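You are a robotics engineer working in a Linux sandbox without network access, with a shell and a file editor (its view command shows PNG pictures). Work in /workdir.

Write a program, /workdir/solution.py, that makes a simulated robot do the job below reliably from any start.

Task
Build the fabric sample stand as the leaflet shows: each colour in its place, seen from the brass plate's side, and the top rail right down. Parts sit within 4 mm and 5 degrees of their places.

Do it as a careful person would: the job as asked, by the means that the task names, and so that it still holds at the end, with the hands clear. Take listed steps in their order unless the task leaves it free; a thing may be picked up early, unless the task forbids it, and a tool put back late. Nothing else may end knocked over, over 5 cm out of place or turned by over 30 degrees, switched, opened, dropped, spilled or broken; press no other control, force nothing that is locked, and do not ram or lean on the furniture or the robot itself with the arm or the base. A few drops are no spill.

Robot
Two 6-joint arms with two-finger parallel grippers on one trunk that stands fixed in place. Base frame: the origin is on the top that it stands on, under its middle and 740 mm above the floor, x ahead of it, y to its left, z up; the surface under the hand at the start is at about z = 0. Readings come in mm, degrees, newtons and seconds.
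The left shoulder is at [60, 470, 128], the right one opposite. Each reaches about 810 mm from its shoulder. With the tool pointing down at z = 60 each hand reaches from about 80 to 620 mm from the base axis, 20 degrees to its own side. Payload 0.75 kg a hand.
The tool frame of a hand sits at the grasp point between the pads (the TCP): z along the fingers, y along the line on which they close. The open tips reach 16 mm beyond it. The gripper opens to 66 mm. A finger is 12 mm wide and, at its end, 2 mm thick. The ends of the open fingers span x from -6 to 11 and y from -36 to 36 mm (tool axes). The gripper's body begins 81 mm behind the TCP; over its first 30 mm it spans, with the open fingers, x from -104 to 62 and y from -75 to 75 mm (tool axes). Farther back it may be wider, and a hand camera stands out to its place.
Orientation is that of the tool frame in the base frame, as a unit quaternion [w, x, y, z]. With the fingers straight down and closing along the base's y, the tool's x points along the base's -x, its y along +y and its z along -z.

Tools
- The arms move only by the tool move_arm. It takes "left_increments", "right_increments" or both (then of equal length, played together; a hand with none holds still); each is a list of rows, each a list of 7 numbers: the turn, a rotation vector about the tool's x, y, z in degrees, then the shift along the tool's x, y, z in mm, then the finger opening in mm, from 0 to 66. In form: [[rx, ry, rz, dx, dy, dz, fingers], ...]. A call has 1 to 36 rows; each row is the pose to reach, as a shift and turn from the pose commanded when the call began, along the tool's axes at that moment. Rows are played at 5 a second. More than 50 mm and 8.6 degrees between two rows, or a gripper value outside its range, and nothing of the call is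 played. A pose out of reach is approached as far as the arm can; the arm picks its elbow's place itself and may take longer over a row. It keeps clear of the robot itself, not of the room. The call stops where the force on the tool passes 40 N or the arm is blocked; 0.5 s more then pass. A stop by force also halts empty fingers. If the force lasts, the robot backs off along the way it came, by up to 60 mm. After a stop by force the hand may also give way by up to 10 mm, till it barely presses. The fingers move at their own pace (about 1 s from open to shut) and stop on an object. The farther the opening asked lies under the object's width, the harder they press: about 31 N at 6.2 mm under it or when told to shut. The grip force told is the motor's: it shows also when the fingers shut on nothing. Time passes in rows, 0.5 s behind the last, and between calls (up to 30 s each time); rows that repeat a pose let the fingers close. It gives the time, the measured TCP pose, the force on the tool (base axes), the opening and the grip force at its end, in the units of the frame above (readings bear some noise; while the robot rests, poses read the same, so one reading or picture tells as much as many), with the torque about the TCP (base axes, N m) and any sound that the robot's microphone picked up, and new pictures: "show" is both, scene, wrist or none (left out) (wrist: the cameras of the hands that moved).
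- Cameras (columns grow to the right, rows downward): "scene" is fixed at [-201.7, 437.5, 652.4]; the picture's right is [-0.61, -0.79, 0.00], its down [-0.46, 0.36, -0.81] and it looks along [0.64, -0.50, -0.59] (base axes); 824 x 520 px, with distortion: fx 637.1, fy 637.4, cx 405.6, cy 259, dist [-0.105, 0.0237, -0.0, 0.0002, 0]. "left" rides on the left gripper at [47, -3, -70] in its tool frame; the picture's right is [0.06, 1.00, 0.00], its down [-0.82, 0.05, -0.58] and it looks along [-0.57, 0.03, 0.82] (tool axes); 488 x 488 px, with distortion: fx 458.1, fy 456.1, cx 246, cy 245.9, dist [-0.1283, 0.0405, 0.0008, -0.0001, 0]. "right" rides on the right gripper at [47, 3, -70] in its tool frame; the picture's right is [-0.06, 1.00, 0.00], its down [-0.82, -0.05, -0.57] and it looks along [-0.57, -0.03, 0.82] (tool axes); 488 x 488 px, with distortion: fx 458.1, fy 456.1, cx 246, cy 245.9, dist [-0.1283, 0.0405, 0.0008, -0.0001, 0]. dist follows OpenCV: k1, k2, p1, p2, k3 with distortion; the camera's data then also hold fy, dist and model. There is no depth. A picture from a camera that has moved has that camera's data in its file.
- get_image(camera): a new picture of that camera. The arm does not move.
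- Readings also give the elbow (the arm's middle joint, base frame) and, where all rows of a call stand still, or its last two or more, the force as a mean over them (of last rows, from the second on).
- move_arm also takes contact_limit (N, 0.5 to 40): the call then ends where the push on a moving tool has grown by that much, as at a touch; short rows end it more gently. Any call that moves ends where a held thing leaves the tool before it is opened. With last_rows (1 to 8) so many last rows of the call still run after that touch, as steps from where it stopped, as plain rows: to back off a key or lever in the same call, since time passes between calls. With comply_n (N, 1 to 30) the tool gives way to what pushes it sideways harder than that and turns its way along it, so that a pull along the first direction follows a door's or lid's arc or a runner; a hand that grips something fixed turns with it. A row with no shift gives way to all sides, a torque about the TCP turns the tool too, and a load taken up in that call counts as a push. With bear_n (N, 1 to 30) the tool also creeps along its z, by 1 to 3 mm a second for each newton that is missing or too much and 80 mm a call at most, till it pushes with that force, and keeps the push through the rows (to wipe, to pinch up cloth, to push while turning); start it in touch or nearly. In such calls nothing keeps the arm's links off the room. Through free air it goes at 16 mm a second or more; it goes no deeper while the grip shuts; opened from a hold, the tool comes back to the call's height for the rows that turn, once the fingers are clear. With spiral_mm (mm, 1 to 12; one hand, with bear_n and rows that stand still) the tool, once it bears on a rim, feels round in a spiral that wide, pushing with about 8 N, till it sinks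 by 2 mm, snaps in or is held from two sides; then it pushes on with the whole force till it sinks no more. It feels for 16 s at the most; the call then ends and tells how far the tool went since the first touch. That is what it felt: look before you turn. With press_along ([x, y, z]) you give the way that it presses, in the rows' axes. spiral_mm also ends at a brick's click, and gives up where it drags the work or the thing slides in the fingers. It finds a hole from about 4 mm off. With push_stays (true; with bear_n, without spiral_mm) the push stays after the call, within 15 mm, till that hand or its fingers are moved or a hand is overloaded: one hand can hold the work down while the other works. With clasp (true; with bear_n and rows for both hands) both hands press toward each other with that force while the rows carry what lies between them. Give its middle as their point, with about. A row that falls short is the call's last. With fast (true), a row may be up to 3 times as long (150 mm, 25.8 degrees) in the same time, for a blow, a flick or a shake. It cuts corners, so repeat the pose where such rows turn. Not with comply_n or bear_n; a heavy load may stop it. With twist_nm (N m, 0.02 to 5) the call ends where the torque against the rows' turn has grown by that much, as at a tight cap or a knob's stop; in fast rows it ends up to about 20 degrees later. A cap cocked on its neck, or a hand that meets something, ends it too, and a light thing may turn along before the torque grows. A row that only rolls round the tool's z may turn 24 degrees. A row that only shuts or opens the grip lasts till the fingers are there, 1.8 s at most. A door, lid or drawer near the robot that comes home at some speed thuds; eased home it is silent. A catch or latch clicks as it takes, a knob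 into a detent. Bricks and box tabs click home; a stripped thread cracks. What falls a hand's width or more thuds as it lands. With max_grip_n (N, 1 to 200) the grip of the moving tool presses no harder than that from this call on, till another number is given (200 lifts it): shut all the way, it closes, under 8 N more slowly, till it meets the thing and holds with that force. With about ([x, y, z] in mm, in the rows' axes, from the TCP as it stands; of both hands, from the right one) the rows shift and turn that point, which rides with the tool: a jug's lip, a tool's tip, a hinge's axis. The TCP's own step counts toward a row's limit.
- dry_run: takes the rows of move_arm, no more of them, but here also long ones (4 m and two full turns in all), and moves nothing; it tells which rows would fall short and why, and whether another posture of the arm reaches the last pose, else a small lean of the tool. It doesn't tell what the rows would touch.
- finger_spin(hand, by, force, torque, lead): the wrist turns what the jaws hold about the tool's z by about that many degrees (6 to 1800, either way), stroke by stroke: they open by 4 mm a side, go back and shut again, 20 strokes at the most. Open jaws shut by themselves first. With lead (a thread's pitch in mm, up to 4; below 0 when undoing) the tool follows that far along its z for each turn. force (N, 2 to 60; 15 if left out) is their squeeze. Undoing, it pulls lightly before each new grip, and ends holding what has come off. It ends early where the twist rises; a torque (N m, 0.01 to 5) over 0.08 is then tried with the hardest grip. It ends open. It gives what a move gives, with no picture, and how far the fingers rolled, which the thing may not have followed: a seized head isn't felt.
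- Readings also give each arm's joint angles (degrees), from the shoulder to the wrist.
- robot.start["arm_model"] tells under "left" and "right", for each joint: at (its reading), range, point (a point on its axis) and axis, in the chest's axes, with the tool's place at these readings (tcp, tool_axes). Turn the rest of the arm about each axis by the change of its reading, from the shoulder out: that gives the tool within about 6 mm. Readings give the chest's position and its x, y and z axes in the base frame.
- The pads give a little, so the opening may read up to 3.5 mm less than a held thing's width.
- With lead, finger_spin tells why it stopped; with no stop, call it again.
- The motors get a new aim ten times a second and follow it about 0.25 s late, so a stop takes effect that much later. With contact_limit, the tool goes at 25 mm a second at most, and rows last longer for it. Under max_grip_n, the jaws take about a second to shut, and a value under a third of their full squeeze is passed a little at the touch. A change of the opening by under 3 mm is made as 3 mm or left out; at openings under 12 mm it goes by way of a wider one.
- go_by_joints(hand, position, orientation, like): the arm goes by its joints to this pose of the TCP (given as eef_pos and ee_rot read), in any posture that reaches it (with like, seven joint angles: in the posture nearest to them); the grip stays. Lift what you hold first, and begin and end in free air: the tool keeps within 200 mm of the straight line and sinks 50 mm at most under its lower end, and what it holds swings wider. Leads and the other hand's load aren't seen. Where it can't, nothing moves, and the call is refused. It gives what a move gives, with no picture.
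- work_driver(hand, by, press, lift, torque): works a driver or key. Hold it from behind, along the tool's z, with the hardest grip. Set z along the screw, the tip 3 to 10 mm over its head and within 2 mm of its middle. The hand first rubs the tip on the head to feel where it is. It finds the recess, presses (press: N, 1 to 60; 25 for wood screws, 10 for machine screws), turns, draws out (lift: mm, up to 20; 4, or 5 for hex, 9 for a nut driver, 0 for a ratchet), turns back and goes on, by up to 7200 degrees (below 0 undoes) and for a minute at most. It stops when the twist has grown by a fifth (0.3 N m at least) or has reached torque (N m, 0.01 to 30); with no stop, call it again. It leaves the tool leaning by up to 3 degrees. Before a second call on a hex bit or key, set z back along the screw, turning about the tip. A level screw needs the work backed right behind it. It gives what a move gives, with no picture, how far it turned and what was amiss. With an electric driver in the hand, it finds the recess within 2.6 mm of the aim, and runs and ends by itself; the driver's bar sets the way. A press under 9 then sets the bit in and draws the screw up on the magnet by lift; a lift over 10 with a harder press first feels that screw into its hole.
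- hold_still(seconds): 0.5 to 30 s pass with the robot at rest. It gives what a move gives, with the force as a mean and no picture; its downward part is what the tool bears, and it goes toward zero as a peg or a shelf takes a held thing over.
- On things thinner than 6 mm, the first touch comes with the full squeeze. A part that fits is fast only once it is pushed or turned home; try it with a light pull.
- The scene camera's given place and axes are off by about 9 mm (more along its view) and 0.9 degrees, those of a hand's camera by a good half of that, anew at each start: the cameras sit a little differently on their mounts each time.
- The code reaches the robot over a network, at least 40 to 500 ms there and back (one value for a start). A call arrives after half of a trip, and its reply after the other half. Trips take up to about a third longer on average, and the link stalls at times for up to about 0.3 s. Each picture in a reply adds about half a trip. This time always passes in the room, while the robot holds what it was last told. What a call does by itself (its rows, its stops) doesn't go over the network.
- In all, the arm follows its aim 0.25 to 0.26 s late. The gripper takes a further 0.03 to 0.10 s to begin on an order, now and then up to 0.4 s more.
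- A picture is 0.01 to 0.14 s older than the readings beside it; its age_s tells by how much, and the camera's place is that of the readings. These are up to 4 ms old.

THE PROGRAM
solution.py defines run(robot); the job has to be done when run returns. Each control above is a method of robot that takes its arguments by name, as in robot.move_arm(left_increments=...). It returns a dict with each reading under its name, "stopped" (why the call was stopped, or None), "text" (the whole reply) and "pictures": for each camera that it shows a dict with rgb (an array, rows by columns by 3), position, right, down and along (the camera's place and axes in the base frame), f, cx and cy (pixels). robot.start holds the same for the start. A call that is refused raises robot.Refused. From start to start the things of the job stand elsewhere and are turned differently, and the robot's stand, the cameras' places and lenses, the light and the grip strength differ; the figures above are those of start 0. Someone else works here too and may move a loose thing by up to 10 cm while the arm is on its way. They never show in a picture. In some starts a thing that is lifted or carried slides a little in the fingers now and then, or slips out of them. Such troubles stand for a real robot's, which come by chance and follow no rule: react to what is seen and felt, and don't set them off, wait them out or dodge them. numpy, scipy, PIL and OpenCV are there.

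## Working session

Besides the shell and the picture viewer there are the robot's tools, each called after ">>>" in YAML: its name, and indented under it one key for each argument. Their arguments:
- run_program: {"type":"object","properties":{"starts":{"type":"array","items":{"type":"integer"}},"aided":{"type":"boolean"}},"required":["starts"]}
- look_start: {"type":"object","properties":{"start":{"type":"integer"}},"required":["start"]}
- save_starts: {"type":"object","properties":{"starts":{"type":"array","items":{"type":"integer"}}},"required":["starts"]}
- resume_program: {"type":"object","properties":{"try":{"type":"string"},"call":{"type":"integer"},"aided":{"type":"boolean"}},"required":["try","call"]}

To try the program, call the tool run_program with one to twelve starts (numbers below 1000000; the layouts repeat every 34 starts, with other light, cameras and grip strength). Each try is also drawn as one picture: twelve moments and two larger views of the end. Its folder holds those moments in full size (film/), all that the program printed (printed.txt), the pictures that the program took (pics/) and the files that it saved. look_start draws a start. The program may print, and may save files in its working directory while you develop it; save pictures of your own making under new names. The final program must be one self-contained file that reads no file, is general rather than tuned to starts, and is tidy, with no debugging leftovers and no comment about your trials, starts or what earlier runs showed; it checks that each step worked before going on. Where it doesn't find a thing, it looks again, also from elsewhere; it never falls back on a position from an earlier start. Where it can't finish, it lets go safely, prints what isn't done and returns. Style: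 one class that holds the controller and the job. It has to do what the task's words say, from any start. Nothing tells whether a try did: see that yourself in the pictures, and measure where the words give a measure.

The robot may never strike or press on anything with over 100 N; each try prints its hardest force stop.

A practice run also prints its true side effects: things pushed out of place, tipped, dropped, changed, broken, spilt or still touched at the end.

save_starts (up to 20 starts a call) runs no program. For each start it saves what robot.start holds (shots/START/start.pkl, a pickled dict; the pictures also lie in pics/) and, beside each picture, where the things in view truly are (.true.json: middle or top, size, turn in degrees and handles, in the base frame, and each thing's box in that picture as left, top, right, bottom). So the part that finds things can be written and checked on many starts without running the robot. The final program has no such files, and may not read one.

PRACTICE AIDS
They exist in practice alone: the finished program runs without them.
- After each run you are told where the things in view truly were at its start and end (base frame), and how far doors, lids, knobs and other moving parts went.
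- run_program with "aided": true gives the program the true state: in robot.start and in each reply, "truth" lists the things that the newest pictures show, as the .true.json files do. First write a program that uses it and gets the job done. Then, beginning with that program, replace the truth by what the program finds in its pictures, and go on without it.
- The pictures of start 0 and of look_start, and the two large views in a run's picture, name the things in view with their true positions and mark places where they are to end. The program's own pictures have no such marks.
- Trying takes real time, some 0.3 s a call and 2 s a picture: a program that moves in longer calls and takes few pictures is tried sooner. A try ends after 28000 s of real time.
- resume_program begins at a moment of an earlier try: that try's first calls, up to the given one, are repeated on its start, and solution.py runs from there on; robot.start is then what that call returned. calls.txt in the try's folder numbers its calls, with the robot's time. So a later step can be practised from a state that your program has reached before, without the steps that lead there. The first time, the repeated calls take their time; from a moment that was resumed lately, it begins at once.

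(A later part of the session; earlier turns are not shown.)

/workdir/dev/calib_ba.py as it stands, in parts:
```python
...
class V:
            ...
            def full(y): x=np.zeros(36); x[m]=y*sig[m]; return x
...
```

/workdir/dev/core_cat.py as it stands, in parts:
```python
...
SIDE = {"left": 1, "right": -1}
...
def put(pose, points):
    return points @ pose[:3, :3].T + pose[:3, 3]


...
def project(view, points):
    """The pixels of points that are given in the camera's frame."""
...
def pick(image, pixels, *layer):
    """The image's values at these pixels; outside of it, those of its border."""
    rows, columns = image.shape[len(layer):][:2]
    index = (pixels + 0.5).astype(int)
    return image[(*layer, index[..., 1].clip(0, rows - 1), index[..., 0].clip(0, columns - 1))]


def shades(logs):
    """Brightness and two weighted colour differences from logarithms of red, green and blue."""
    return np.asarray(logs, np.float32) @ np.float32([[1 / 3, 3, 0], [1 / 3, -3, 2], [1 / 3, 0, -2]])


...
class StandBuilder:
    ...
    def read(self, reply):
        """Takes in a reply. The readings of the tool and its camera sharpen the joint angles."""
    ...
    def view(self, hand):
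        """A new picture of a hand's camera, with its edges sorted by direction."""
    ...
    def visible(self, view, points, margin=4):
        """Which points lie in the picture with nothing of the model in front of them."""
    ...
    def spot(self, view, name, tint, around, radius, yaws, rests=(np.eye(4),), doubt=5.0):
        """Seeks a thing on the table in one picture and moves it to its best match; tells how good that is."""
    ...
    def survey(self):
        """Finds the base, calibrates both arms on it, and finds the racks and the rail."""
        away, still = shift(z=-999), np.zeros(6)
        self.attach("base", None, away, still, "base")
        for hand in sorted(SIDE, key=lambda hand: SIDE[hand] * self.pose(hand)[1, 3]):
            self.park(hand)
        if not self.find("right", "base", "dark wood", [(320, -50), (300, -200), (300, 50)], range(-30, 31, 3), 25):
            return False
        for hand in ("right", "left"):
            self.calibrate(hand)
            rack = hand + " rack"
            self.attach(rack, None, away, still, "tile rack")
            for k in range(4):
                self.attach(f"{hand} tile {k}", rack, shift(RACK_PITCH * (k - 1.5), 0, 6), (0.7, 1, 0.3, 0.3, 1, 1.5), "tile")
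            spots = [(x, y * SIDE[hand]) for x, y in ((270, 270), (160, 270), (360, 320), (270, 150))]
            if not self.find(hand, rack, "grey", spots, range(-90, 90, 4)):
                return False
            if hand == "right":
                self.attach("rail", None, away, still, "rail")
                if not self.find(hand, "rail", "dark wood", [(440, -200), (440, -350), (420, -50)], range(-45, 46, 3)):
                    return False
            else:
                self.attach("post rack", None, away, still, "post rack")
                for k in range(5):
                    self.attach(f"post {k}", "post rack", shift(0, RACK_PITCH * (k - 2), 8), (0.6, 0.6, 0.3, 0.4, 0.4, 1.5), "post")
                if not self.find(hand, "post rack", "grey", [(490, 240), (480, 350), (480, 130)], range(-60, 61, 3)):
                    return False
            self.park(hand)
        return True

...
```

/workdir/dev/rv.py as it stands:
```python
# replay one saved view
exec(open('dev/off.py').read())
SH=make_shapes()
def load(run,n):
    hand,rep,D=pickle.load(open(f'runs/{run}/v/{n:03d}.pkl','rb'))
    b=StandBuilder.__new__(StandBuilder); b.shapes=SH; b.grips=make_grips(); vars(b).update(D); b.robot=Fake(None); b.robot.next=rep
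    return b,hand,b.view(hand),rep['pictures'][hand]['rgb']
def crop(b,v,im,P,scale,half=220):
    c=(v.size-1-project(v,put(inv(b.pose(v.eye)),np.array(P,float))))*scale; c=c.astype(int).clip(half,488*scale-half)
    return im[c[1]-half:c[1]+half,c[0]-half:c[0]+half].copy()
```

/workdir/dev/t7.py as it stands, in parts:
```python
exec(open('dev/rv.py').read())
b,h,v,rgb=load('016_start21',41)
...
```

```bash
cd /workdir; for r in 016_start0 016_start22 016_start21 015_start3; do echo == $r; grep -E "spot|PLAN|LEAVE|TAKE|STOP|NO " runs/$r/out.txt | cut -c1-170 | head -48; done
```

```text
== 016_start0
[6 t19 c1] spot 1 base 0.53 [ 344.1 -112.    -0.     0.     0.    -2.5]
[21 t66 c4] spot 8 right rack 0.55 [ 331.7 -407.1    0.1   -0.     0.   -21. ]
[23 t71 c6] spot 9 right rack 0.68 [ 330.9 -407.1    0.     0.     0.   -20.9]
[25 t78 c7] spot 10 rail 0.74 [ 475.2 -139.6   -0.2   -0.    -0.    -5.1]
[41 t133 c10] spot 17 left rack 0.61 [354.7 193.1   0.    0.   -0.  -15.1]
[43 t140 c13] spot 18 post rack 0.71 [549.7 165.5   0.3   0.    0.  -24.7]
[44 t146 c15] PLAN post 4 left lean 35 [-0.8  0. ] to [339. -33.  12.   0.   0.   0.] fall 0
[51 t164 c15] TAKE post 4 True 18.9 [ 0.1  0.   1.4 -0.   0.1  0. ]
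[71 t209 c17] LEAVE post 4 True [ 0.1 -0.2  1.   0.   0.1  1. ] est [338.5 -33.5  85.7] [0.1 0.2 1.1] true ([335.0, -32.0, 85.0], -90.0, 0)
[71 t209 c18] PLAN post 4 right lean 15 [-0. -1.] to [ 339. -237.   12.    0.    0.    0.] fall 0
[81 t240 c18] TAKE post 4 True 20.9 [ 0.   0.2  1.9  0.2 -0.  -0. ]
[94 t270 c20] LEAVE post 4 True [-0.2 -0.1  0.4  0.1 -0.2 -0.8] est [ 338.3 -237.8   85. ] [ 0.1 -0.1 -0.7] true ([335.0, -236.0, 85.0], -90.0, 0)
[94 t270 c22] PLAN post 3 left lean 35 [-0.8  0. ] to [338. -34.  12.   0.   0.   0.] fall 0
[103 t291 c22] TAKE post 3 True 18.9 [ 0.9 -0.  -0.1  0.  -0.1  0. ]
[125 t339 c24] LEAVE post 3 True [ 0.1 -0.1  0.6  0.   0.1  1.1] est [338.2 -33.8  85.3] [0.1 0.2 1.2] true ([335.0, -32.0, 85.0], -90.0, 0)
[125 t339 c25] PLAN post 3 right lean 15 [-0. -1.] to [ 338. -170.   12.    0.    0.    0.] fall 0
[135 t369 c25] TAKE post 3 True 20.9 [ 0.  -0.1  0.4 -0.  -0.  -0. ]
[149 t399 c27] LEAVE post 3 True [-0.1 -0.   0.5  0.2 -0.1 -0.7] est [ 338.1 -169.9   85.1] [ 0.2 -0.  -0.7] true ([335.0, -168.0, 85.0], -90.0, 0)
[149 t399 c28] PLAN post 2 left lean 35 [-0.8  0. ] to [338. -34.  12.   0.   0.   0.] fall 0
[157 t418 c29] TAKE post 2 True 18.9 [ 0.1  0.   0.5  0.  -0.   0. ]
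[175 t462 c30] LEAVE post 2 True [ 0.1 -0.1  0.5 -0.1  0.1  0.6] est [338.1 -33.7  85.2] [-0.   0.2  0.6] true ([335.0, -32.0, 85.0], -91.0, 0)
[175 t462 c31] PLAN post 2 right lean 15 [-0. -1.] to [ 338. -102.   12.    0.    0.    0.] fall 0
[185 t492 c32] TAKE post 2 True 20.9 [-0.  -0.6  1.4  0.1 -0.  -0. ]
[201 t524 c33] LEAVE post 2 True [ 0.   0.1  0.6  0.1 -0.2 -1. ] est [ 337.8 -101.8   85.1] [ 0.1 -0.1 -1. ] true ([335.0, -100.0, 85.0], -90.0, 0)
[201 t524 c34] PLAN post 1 left lean 35 [-0.8  0. ] to [338. -34.  12.   0.   0.   0.] fall 0
[210 t545 c34] TAKE post 1 True 18.9 [-1.3  0.  -0.9  0.   0.1  0. ]
[224 t582 c36] LEAVE post 1 True [-0.  -0.1  0.5  0.1  0.   0.9] est [337.8 -34.1  85.1] [0.1 0.1 0.9] true ([335.0, -32.0, 85.0], -90.0, 0)
[224 t582 c37] PLAN post 0 left lean 35 [-0.8  0. ] to [338.  34.  12.   0.   0.  -0.] fall 0
[231 t599 c38] TAKE post 0 True 18.7 [-0.   0.   0.9  0.  -0.   0. ]
[246 t626 c39] LEAVE post 0 True [-0.1  0.1  0.6 -0.   0.1  0.7] est [337.8  34.2  85.2] [-0.   0.2  0.6] true ([335.0, 36.0, 85.0], -91.0, 0)
[246 t626 c39] PLAN right tile 1 right lean 30 [-0.  -0.9] to [338.   0.  34.   0.   0.  -0.] fall 72.0
[254 t649 c40] TAKE right tile 1 True 10.9 [ 0.  -0.3  0.2 -0.2  0.   0. ]
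[268 t691 c41] LEAVE right tile 1 True [-0.1  0.1 -0.5 -0.  -0.1  0. ] est [337.8   0.   61.5] [-0.  -0.1  0. ] true ([335.0, 2.0, 62.0], -90.0, 0)
[268 t691 c42] PLAN left tile 2 left lean 40 [0.  0.8] to [338. -68.  34.   0.   0.  -0.] fall 80.0
[276 t713 c42] TAKE left tile 2 True 10.9 [ 0.   0.4 -0.4  0.1  0.   0. ]
[296 t757 c43] LEAVE left tile 2 True [ 0.1 -0.   0.1  0.1 -0.2 -0.2] est [337.7 -68.2  62.1] [ 0.1 -0.1 -0.3] true ([336.0, -66.0, 62.0], -90.0, 0)
[296 t757 c44] PLAN left tile 0 left lean 0 [0. 1.] to [209.   0.   0.   0.   0.   0.] fall 0.0
[304 t774 c44] TAKE left tile 0 True 10.9 [ 0.  -1.   0.3 -0.1 -0.  -0. ]
[317 t807 c45] LEAVE left tile 0 True [ 0.4  0.   0.6 -0.1  0.  -1.8] est [209.8   0.1  29.1] [-0.1  0.  -1.8] true ([207.0, 1.0, 28.0], -91.0, 0)
[317 t807 c45] PLAN left tile 0 right lean 0 [-0. -1.] to [ 337. -136.   33.    0.    0.    0.] fall 44.0
[326 t838 c46] TAKE left tile 0 True 10.9 [ 0.   0.4  1.3 -0.2  0.  -0. ]
[337 t865 c47] LEAVE left tile 0 True [ 0.1  0.1 -0.3 -0.  -0.2  0. ] est [ 337.2 -135.9   61.7] [ 0.  -0.1  0. ] true ([335.0, -134.0, 62.0], -90.0, 0)
[337 t865 c48] PLAN right tile 3 right lean 0 [-0. -1.] to [ 337. -204.   33.    0.    0.    0.] fall 44.0
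[344 t883 c48] TAKE right tile 3 True 10.9 [ 0.  -0.1 -0.2 -0.2  0.   0. ]
[361 t915 c49] LEAVE right tile 3 True [-0.  -0.1  0.  -0.  -0.2  0.3] est [ 337.1 -204.1   62. ] [ 0.  -0.1  0.3] true ([335.0, -202.0, 62.0], -89.0, 0)
[361 t915 c49] PLAN left tile 3 left lean 30 [0.  0.9] to [337.  -0.  91.   0.   0.   0.] fall 15.0
[369 t936 c50] TAKE left tile 3 True 10.9 [ 0.  -0.   0.7 -0.2 -0.   0. ]
[381 t969 c51] LEAVE left tile 3 True [ 0.1  0.  -0.1  0.  -0.2 -0.1] est [337.2  -0.2 118.9] [ 0.  -0.1 -0.1] true ([335.0, 2.0, 119.0], -90.0, 0)
== 016_start22
[7 t20 c1] spot 1 base 0.57 [330.1 -43.6   0.   -0.    0.    5.6]
[9 t25 c2] spot 2 base 0.75 [332.5 -42.1   0.1   0.    0.    5. ]
[24 t70 c5] spot 9 right rack 0.74 [ 213.4 -294.7    0.1   -0.    -0.     4.9]
[26 t76 c7] spot 10 rail 0.78 [ 458.7 -246.4    0.     0.    -0.    -6.9]
[42 t129 c10] spot 17 left rack 0.81 [212.9 229.    0.2   0.    0.   28.1]
[44 t137 c13] spot 18 post rack 0.69 [514.7 250.7   0.2  -0.    0.   -2. ]
[45 t144 c14] PLAN post 4 left lean 60 [0.  0.5] to [ 343. -184.   12.   -0.    0.    1.] fall 0
[53 t164 c14] TAKE post 4 True 20.7 [ 0.  -0.4  1.2 -0.2 -0.  -0. ]
[72 t208 c16] LEAVE post 4 True [ 0.2 -0.3  0.6  0.1  0.   1.2] est [ 342.4 -184.4   85.6] [-0.   0.1  1.6] true ([335.0, -186.0, 85.0], -90.0, 0)
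[72 t208 c17] PLAN post 3 left lean 45 [0.  0.7] to [ 342. -116.   12.   -0.    0.    0.] fall 0
[79 t227 c18] TAKE post 3 True 20.9 [ 0.   0.6  1.1  0.1  0.  -0. ]
[97 t264 c19] LEAVE post 3 True [ 0.3 -0.4  0.5  0.   0.2  0.9] est [ 341.4 -116.6   85.3] [-0.   0.2  1.2] true ([335.0, -118.0, 85.0], -90.0, 0)
[97 t264 c21] PLAN post 2 left lean 35 [0.  0.8] to [340. -48.  12.  -0.   0.   0.] fall 0
[104 t283 c21] TAKE post 2 True 20.9 [-0.   0.8  0.7  0.  -0.   0. ]
[115 t309 c22] LEAVE post 2 True [ 0.2 -0.3  0.5  0.1  0.2  0.6] est [340.6 -48.6  85.2] [0.  0.2 0.9] true ([335.0, -50.0, 85.0], -91.0, 0)
[115 t309 c23] PLAN post 1 left lean 25 [-0.9  0. ] to [340.  20.  12.  -0.   0.   0.] fall 0
[122 t326 c23] TAKE post 1 True 18.6 [-0.3  0.   2.2 -0.  -0.1 -0. ]
[135 t354 c25] LEAVE post 1 True [ 0.1 -0.2  0.7  0.1  0.1  0.9] est [340.1  19.5  85.2] [0.  0.2 1.3] true ([335.0, 18.0, 85.0], -90.0, 0)
[135 t354 c26] PLAN post 0 left lean 25 [-0.9  0. ] to [339.  88.  11.  -0.   0.   0.] fall 0
[142 t370 c26] TAKE post 0 True 18.6 [-0.8 -0.   0.4  0.   0.1  0. ]
[153 t392 c28] LEAVE post 0 True [-0.   0.   0.7  0.   0.1  0.8] est [339.4  87.8  85.1] [-0.1  0.2  1.2] true ([335.0, 86.0, 85.0], -91.0, 0)
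[153 t392 c29] PLAN right tile 1 right lean 40 [-0.  -0.8] to [339.  54.  33.  -0.   0.   0.] fall 76.0
[161 t415 c29] TAKE right tile 1 True 10.8 [-0.   0.3  0.3  0.3 -0.  -0. ]
[175 t454 c30] LEAVE right tile 1 True [ 0.   0.1 -0.4 -0.1 -0.2  0.2] est [340.   53.7  61.3] [-0.1 -0.1  0.6] true ([335.0, 53.0, 62.0], -89.0, 0)
[175 t454 c30] PLAN left tile 2 left lean 20 [0.  0.9] to [341. -14.  33.  -0.   0.   0.] fall 68.0
[182 t470 c31] TAKE left tile 2 True 10.8 [-0.   0.1  0.5 -0.1  0.   0. ]
[201 t517 c32] LEAVE left tile 2 True [ 0.  -0.   0.   0.  -0.  -0.1] est [340.7 -14.5  61.8] [-0.1 -0.   0.3] true ([335.0, -16.0, 62.0], -90.0, 0)
[201 t517 c32] PLAN left tile 0 right lean 40 [-0.  -0.8] to [341. -83.  33.  -0.   0.   0.] fall 76.0
[213 t551 c33] TAKE left tile 0 True 10.8 [ 0.  -1.3 -2.8 -0.4  0.  -0. ]
[224 t579 c34] LEAVE left tile 0 True [-0.1  0.  -0.6 -0.  -0.2  0.1] est [341.2 -82.5  61.3] [-0.1 -0.2  0.5] true ([334.0, -83.0, 62.0], -90.0, 0)
[224 t579 c35] PLAN right tile 3 right lean 0 [-0. -1.] to [ 342. -151.   34.   -0.    0.    0.] fall 44.0
[232 t596 c35] TAKE right tile 3 True 10.8 [-0.   1.1  0.8  0.3 -0.  -0. ]
[246 t628 c36] LEAVE right tile 3 True [ 0.   0.  -0.1 -0.  -0.2  0.1] est [ 342.  -150.6   61.9] [-0.1 -0.1  0.5] true ([335.0, -152.0, 62.0], -89.0, 0)
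[246 t628 c37] PLAN left tile 3 left lean 10 [0. 1.] to [340.  53.  90.  -0.   0.   0.] fall 0.0
[255 t647 c37] TAKE left tile 3 True 10.8 [ 0.  -0.7  0.4 -0.2  0.  -0. ]
[267 t684 c38] LEAVE left tile 3 True [ 0.2 -0.1  0.4  0.1 -0.1 -0.2] est [340.7  53.4 118.9] [-0.1 -0.1  0.3] true ([335.0, 52.0, 119.0], -90.0, 0)
[267 t684 c39] PLAN right tile 2 right lean 20 [-0.  -0.9] to [341. -15.  90.  -0.   0.   0.] fall 11.0
[274 t703 c39] TAKE right tile 2 True 10.8 [ 0.  -0.2 -0.6 -0.   0.   0. ]
[290 t745 c40] LEAVE right tile 2 True [-0.1 -0.1 -0.3  0.  -0.1  0. ] est [340.9 -14.6 118.4] [-0.1 -0.1  0.5] true ([335.0, -16.0, 119.0], -90.0, 0)
[290 t745 c40] PLAN right tile 0 right lean 10 [-0. -1.] to [342. -83.  90.  -0.   0.   0.] fall 0.0
[292 t753 c40] TAKE right tile 0 False 65.7 [ -2.2   5.9 -60.6  -0.3   0.5   0. ]
== 016_start21
[6 t16 c1] spot 1 base 0.71 [329.   -5.   -0.    0.   -0.   -0.1]
[21 t60 c4] spot 8 right rack 0.62 [ 317.4 -256.1    0.1    0.    -0.     1.3]
[23 t66 c5] spot 9 rail 0.79 [ 476.  -154.6   -0.     0.    -0.     3.3]
[39 t118 c8] spot 16 left rack 0.63 [285.2 255.1   0.1  -0.   -0.   -6. ]
[41 t125 c10] spot 17 post rack 0.54 [493.7 297.3   0.4   0.    0.  -16.8]
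[43 t130 c12] spot 18 post rack 0.63 [494.1 297.3   0.2   0.    0.  -16.8]
[45 t134 c15] spot 19 post rack 0.61 [494.3 297.1   0.2   0.    0.  -16.8]
[47 t140 c18] spot 20 post rack 0.69 [494.2 296.8   0.    0.    0.  -17. ]
[49 t146 c21] spot 21 post rack 0.61 [494.1 297.4   0.1   0.    0.  -16.8]
[51 t151 c24] spot 22 post rack 0.64 [494.2 297.3   0.1   0.    0.  -16.9]
[52 t158 c25] PLAN post 4 left lean 60 [0.  0.5] to [ 333. -135.   12.   -0.   -0.    0.] fall 0
[60 t180 c25] TAKE post 4 True 21.0 [-0.  -0.5 -0.8 -0.1  0.   0. ]
[72 t208 c27] LEAVE post 4 True [ 0.  -0.2  0.8 -0.2 -0.1  1.1] est [ 331.6 -134.9   85.5] [-0.3 -0.1  1.5] true ([335.0, -136.0, 85.0], -90.0, 0)
[72 t208 c28] PLAN post 3 left lean 35 [0.  0.8] to [331. -67.  12.  -0.   0.   0.] fall 0
[79 t227 c28] TAKE post 3 True 21.0 [-0.   0.7 -0.6 -0.   0.  -0. ]
[96 t262 c30] LEAVE post 3 True [-0.  -0.1  0.7 -0.2 -0.3  1. ] est [330.6 -66.9  85.2] [-0.3 -0.2  1.4] true ([335.0, -68.0, 85.0], -90.0, 0)
[96 t262 c31] PLAN post 2 left lean 35 [-0.8  0. ] to [330.   1.  11.  -0.   0.   0.] fall 0
[104 t282 c32] TAKE post 2 True 18.9 [ 0.1  0.   0.1 -0.   0.1 -0. ]
[119 t313 c34] LEAVE post 2 True [-0.4  0.3  0.5 -0.3 -0.3  1. ] est [329.8   1.5  84.8] [-0.4 -0.3  1.4] true ([335.0, 0.0, 85.0], -90.0, 0)
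[119 t313 c34] PLAN post 1 left lean 25 [-0.9  0. ] to [330.  69.  11.  -0.   0.   0.] fall 0
[127 t332 c35] TAKE post 1 True 18.9 [-1.2 -0.  -0.7  0.   0.1  0. ]
[160 t399 c39] LEAVE post 1 False [ 0.1 -0.3 41.1 -0.1 -0.1  0.1] est [330.3  68.7 125.2] [-0.2 -0.1  0.5] true ([335.0, 71.0, 122.0], -92.0, 5)
== 015_start3
[48 t148 c1] PLAN post 4 left lean 45 [0.  0.7] to [ 290. -138.   11.   -0.    0.   -0.] fall 0
[56 t168 c1] TAKE post 4 True 20.7 [0.  0.9 1.1 0.  0.  0. ]
[70 t204 c3] LEAVE post 4 True [ 0.1 -0.2  0.5 -0.1 -0.   0.7] est [ 289.  -138.2   84.9] [-0.2 -0.   0.3] true ([285.0, -136.0, 85.0], -90.0, 0)
[70 t204 c4] PLAN post 3 left lean 35 [0.  0.8] to [289. -70.  11.  -0.   0.  -0.] fall 0
[77 t223 c4] TAKE post 3 True 20.7 [-0.   0.5 -0.1 -0.1 -0.  -0. ]
[94 t256 c5] LEAVE post 3 True [ 0.2 -0.2  0.1 -0.1  0.   0.7] est [288.6 -70.6  84.5] [-0.1 -0.   0.3] true ([285.0, -68.0, 85.0], -90.0, 0)
[94 t256 c6] PLAN post 2 left lean 15 [0. 1.] to [289.  -3.  11.  -0.  -0.  -0.] fall 0
[101 t274 c7] TAKE post 2 True 20.7 [ 0.   0.4  0.2  0.2 -0.  -0. ]
[118 t305 c8] LEAVE post 2 True [ 0.1 -0.2  0.3  0.  -0.   1.1] est [289.1  -2.7  84.6] [-0.1 -0.1  0.7] true ([285.0, 0.0, 85.0], -90.0, 0)
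[118 t305 c10] PLAN post 1 left lean 15 [0. 1.] to [290.  65.  11.  -0.  -0.  -0.] fall 0
[126 t324 c10] TAKE post 1 True 20.7 [-0.  -1.3 -1.9 -0.4 -0.  -0. ]
[137 t348 c12] LEAVE post 1 True [-0.1  0.1  0.5 -0.1 -0.1  0.6] est [290.8  66.5  84.8] [-0.2 -0.1 -0.1] true ([285.0, 68.0, 85.0], -91.0, 0)
[137 t348 c13] PLAN post 0 left lean 15 [0. 1.] to [292. 134.  11.  -0.  -0.  -1.] fall 0
[144 t365 c13] TAKE post 0 True 20.7 [ 0.   0.1  0.9  0.1  0.  -0. ]
[156 t389 c15] LEAVE post 0 True [-0.5  0.3  0.8 -0.1 -0.1  0.8] est [292.  135.3  85.1] [-0.2 -0.2  0. ] true ([285.0, 136.0, 85.0], -91.0, 0)
[156 t389 c16] PLAN right tile 1 right lean 30 [-0.  -0.9] to [292. 101.  33.  -0.  -0.  -1.] fall 72.0
[166 t412 c16] TAKE right tile 1 True 10.9 [ 0.  -0.5 -0.1 -0.  -0.  -0. ]
[194 t473 c18] LEAVE right tile 1 True [ 0.   0.2 -0.6 -0.   0.   0.3] est [293.  100.7  61.2] [-0.1  0.  -0.3] true ([284.0, 103.0, 62.0], -90.0, 0)
[194 t473 c19] PLAN left tile 2 left lean 10 [0. 1.] to [292.  33.  33.  -0.  -0.  -1.] fall 60.0
[202 t492 c20] TAKE left tile 2 True 10.9 [ 0.  -0.3  1.2 -0.  -0.  -0. ]
[216 t532 c22] LEAVE left tile 2 True [-0.1  0.  -0.3  0.  -0.2 -0.1] est [291.8  32.6  61.6] [-0.1 -0.2 -0.7] true ([285.0, 34.0, 62.0], -90.0, 0)
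[216 t532 c23] PLAN left tile 0 left lean 30 [0.  0.9] to [291. -35.  33.  -0.  -0.  -1.] fall 72.0
[224 t554 c23] TAKE left tile 0 True 10.9 [-0.   0.1  0.8 -0.  -0.   0. ]
[247 t594 c24] LEAVE left tile 0 True [-0.2 -0.1 -1.   0.  -0.2  0. ] est [290.2 -35.8  61. ] [-0.  -0.3 -0.6] true ([284.0, -33.0, 62.0], -90.0, 0)
[247 t594 c25] PLAN right tile 3 right lean 0 [-0. -1.] to [ 290. -104.   34.   -0.   -0.   -1.] fall 44.0
[254 t613 c25] TAKE right tile 3 True 10.9 [ 0.  -0.1  0.5 -0.1 -0.  -0. ]
[269 t654 c27] LEAVE right tile 3 True [ 0.2  0.2 -0.3 -0.1  0.1  0.4] est [ 291.2 -102.8   61.6] [-0.1  0.  -0.3] true ([285.0, -101.0, 62.0], -90.0, 0)
[269 t654 c28] PLAN left tile 3 left lean 10 [0. 1.] to [293. 101.  90.  -0.  -0.  -1.] fall 3.0
[276 t672 c28] TAKE left tile 3 True 10.9 [ 0.   0.1  1.7 -0.  -0.  -0. ]
[288 t707 c30] LEAVE left tile 3 True [-0.1 -0.1 -1.1  0.1 -0.1 -0.4] est [292.8 100.6 117.7] [ 0.1 -0.2 -1.1] true ([285.0, 100.0, 119.0], -90.0, 0)
[288 t707 c30] PLAN right tile 2 right lean 20 [-0.  -0.9] to [292.  33.  90.  -0.  -0.  -1.] fall 11.0
[298 t728 c31] TAKE right tile 2 True 10.9 [ 0.   1.5 -0.6 -0.3 -0.   0. ]
[316 t771 c32] LEAVE right tile 2 True [-0.1 -0.  -0.6  0.  -0.2  0. ] est [292.2  32.6 118.3] [-0.  -0.2 -0.6] true ([285.0, 34.0, 119.0], -90.0, 0)
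[316 t771 c32] PLAN right tile 0 right lean 10 [-0. -1.] to [292. -35.  90.  -0.  -0.  -1.] fall 0.0
[323 t789 c33] TAKE right tile 0 True 10.9 [ 0.   0.2  0.4  0.1 -0.   0. ]
[337 t822 c34] LEAVE right tile 0 True [ 0.1  0.2 -0.3 -0.1  0.1  0.1] est [292.1 -34.9 118.7] [-0.1  0.  -0.6] true ([285.0, -33.0, 119.0], -90.0, 0)
[337 t822 c35] PLAN left tile 1 left lean 40 [0.  0.8] to [ 291. -103.   91.   -0.   -0.   -1.] fall 23.0
[345 t844 c35] TAKE left tile 1 True 10.9 [-0.   0.2  1.  -0.2 -0.   0. ]
[364 t889 c37] LEAVE left tile 1 True [-0.1  0.  -0.5  0.  -0.2 -0.1] est [ 290.5 -103.1  118.5] [-0.1 -0.3 -0.7] true ([285.0, -101.0, 119.0], -90.0, 0)
```

```bash
cd /workdir; cat > dev/t8.py <<'E'
exec(open('dev/rv.py').read())
import re
def tint(b,view,name):
    shape,pose=b.shape(name),b.pose(name)
    box=np.random.default_rng(0).uniform(shape.low+3,shape.high-3,(300,3))
    axis=np.arange(300)%3; 
    top=box.copy(); top[:,2]=shape.high[2]
    eye=put(inv(pose),b.pose(view.eye)[:3,3])
    face=box.copy(); face[:,0]=np.sign(eye[0])*shape.high[0]
    out=[]
    for P in(top,face):
        P=put(pose,P); ok=b.visible(view,P); out.append((np.median(pick(view.image,project(view,put(inv(b.pose(view.eye)),P[ok]))),0) if ok.sum() else np.full(3,np.nan),ok.sum()))
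    G=np.mgrid[-150:151:15,-150:151:15,0:1].reshape(3,-1).T+pose[:3,3]*(1,1,0); G=G[b.visible(view,G)]
    wood=np.median(pick(view.image,project(view,put(inv(b.pose(view.eye)),G))),0)
    return [(o-wood,n) for o,n in out],wood
M=np.linalg.inv(shades(np.eye(3)))
for run in('012_start0','012_start3','016_start0','016_start21','016_start22'):
    L=open(f'runs/{run}/out.txt').read()
    for hand in SIDE:
        n=int(re.findall(rf'spot (\d+) {hand} rack',L)[-1])
        if not os.path.exists(f'runs/{run}/v/{n:03d}.pkl'): continue
        b,h,v,rgb=load(run,n)
        for k in SIDE:
            if k+' posture' not in b.nodes: break
        else:
            b.spot(v,hand+' rack','grey',np.array(eval('['+','.join(re.findall(rf'spot {n} {hand} rack \S+ \[(.*)\]',L)[0].split())+']'))[:3],60,range(-90,90,4))
            for k in range(4):
                (a,c),w=tint(b,v,f'{hand} tile {k}'); print(run,hand,k,(a[0]@M).round(2),a[1],(c[0]@M).round(2),c[1],(w@M).round(2))
E
sed -i 's/^import re/import re,os/' dev/t8.py; python3 dev/t8.py
```

```text
016_start0 left 0 [-0.17 -0.7  -0.66] 300 [ 0.   -0.23 -0.11] 236 [5.63 5.54 5.31]
016_start0 left 1 [-0.01 -0.24 -0.03] 300 [-0.44 -0.67 -0.46] 237 [5.63 5.54 5.31]
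016_start0 left 2 [-0.76 -0.36 -0.15] 300 [-1.15 -0.82 -0.61] 237 [5.63 5.53 5.3 ]
016_start0 left 3 [-0.67 -0.43  0.12] 300 [-1.12 -0.86 -0.31] 222 [5.6  5.48 5.25]
016_start0 right 0 [-0.64 -0.32 -0.58] 300 [0.   0.19 0.27] 237 [5.26 5.09 4.84]
016_start0 right 1 [-0.01 -0.06 -0.69] 300 [-0.46 -0.45 -0.57] 237 [5.25 5.09 4.83]
016_start0 right 2 [0.12 0.21 0.38] 300 [-0.37 -0.29 -0.13] 237 [5.25 5.08 4.83]
016_start0 right 3 [-0.86 -0.77 -0.56] 300 [-1.04 -0.95 -0.75] 237 [5.24 5.08 4.82]
016_start21 left 0 [-0.22 -0.75 -0.72] 300 [0.   0.   0.15] 237 [5.63 5.54 5.36]
016_start21 left 1 [-0.04 -0.25 -0.03] 300 [-0.5  -0.64 -0.43] 237 [5.62 5.53 5.36]
016_start21 left 2 [-0.93 -0.39 -0.16] 300 [-1.06 -0.77 -0.56] 237 [5.59 5.49 5.32]
016_start21 left 3 [-0.81 -0.48  0.13] 300 [-1.12 -0.88 -0.37] 237 [5.54 5.44 5.26]
016_start21 right 0 [-0.7  -0.39 -0.64] 300 [-0.09  0.1   0.13] 237 [5.31 5.14 4.92]
016_start21 right 1 [-0.04 -0.08 -0.66] 300 [-0.53 -0.53 -0.69] 237 [5.27 5.09 4.87]
016_start21 right 2 [0.16 0.25 0.42] 300 [-0.32 -0.22 -0.06] 237 [5.19 5.01 4.78]
016_start21 right 3 [-0.63 -0.54 -0.35] 300 [-0.93 -0.82 -0.63] 237 [5.06 4.88 4.66]
016_start22 left 0 [-0.19 -0.68 -0.63] 218 [-0.66 -0.8  -0.66] 211 [5.42 5.29 5.11]
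016_start22 left 1 [-0.02 -0.21  0.01] 300 [-0.54 -0.6  -0.43] 237 [5.42 5.3  5.11]
016_start22 left 2 [-0.96 -0.4  -0.17] 300 [-0.65 -0.48 -0.31] 237 [5.42 5.29 5.1 ]
016_start22 left 3 [-0.92 -0.55  0.09] 300 [-0.77 -0.62 -0.29] 237 [5.42 5.29 5.11]
016_start22 right 0 [-0.65 -0.33 -0.59] 300 [-0.16 -0.01  0.09] 237 [5.29 5.15 4.94]
016_start22 right 1 [-0.   -0.05 -0.69] 300 [-0.35 -0.32 -0.36] 237 [5.27 5.13 4.92]
016_start22 right 2 [0.12 0.21 0.39] 300 [-0.24 -0.14  0.03] 237 [5.25 5.11 4.89]
016_start22 right 3 [-0.88 -0.78 -0.57] 300 [-0.83 -0.72 -0.53] 237 [5.21 5.06 4.84]
```

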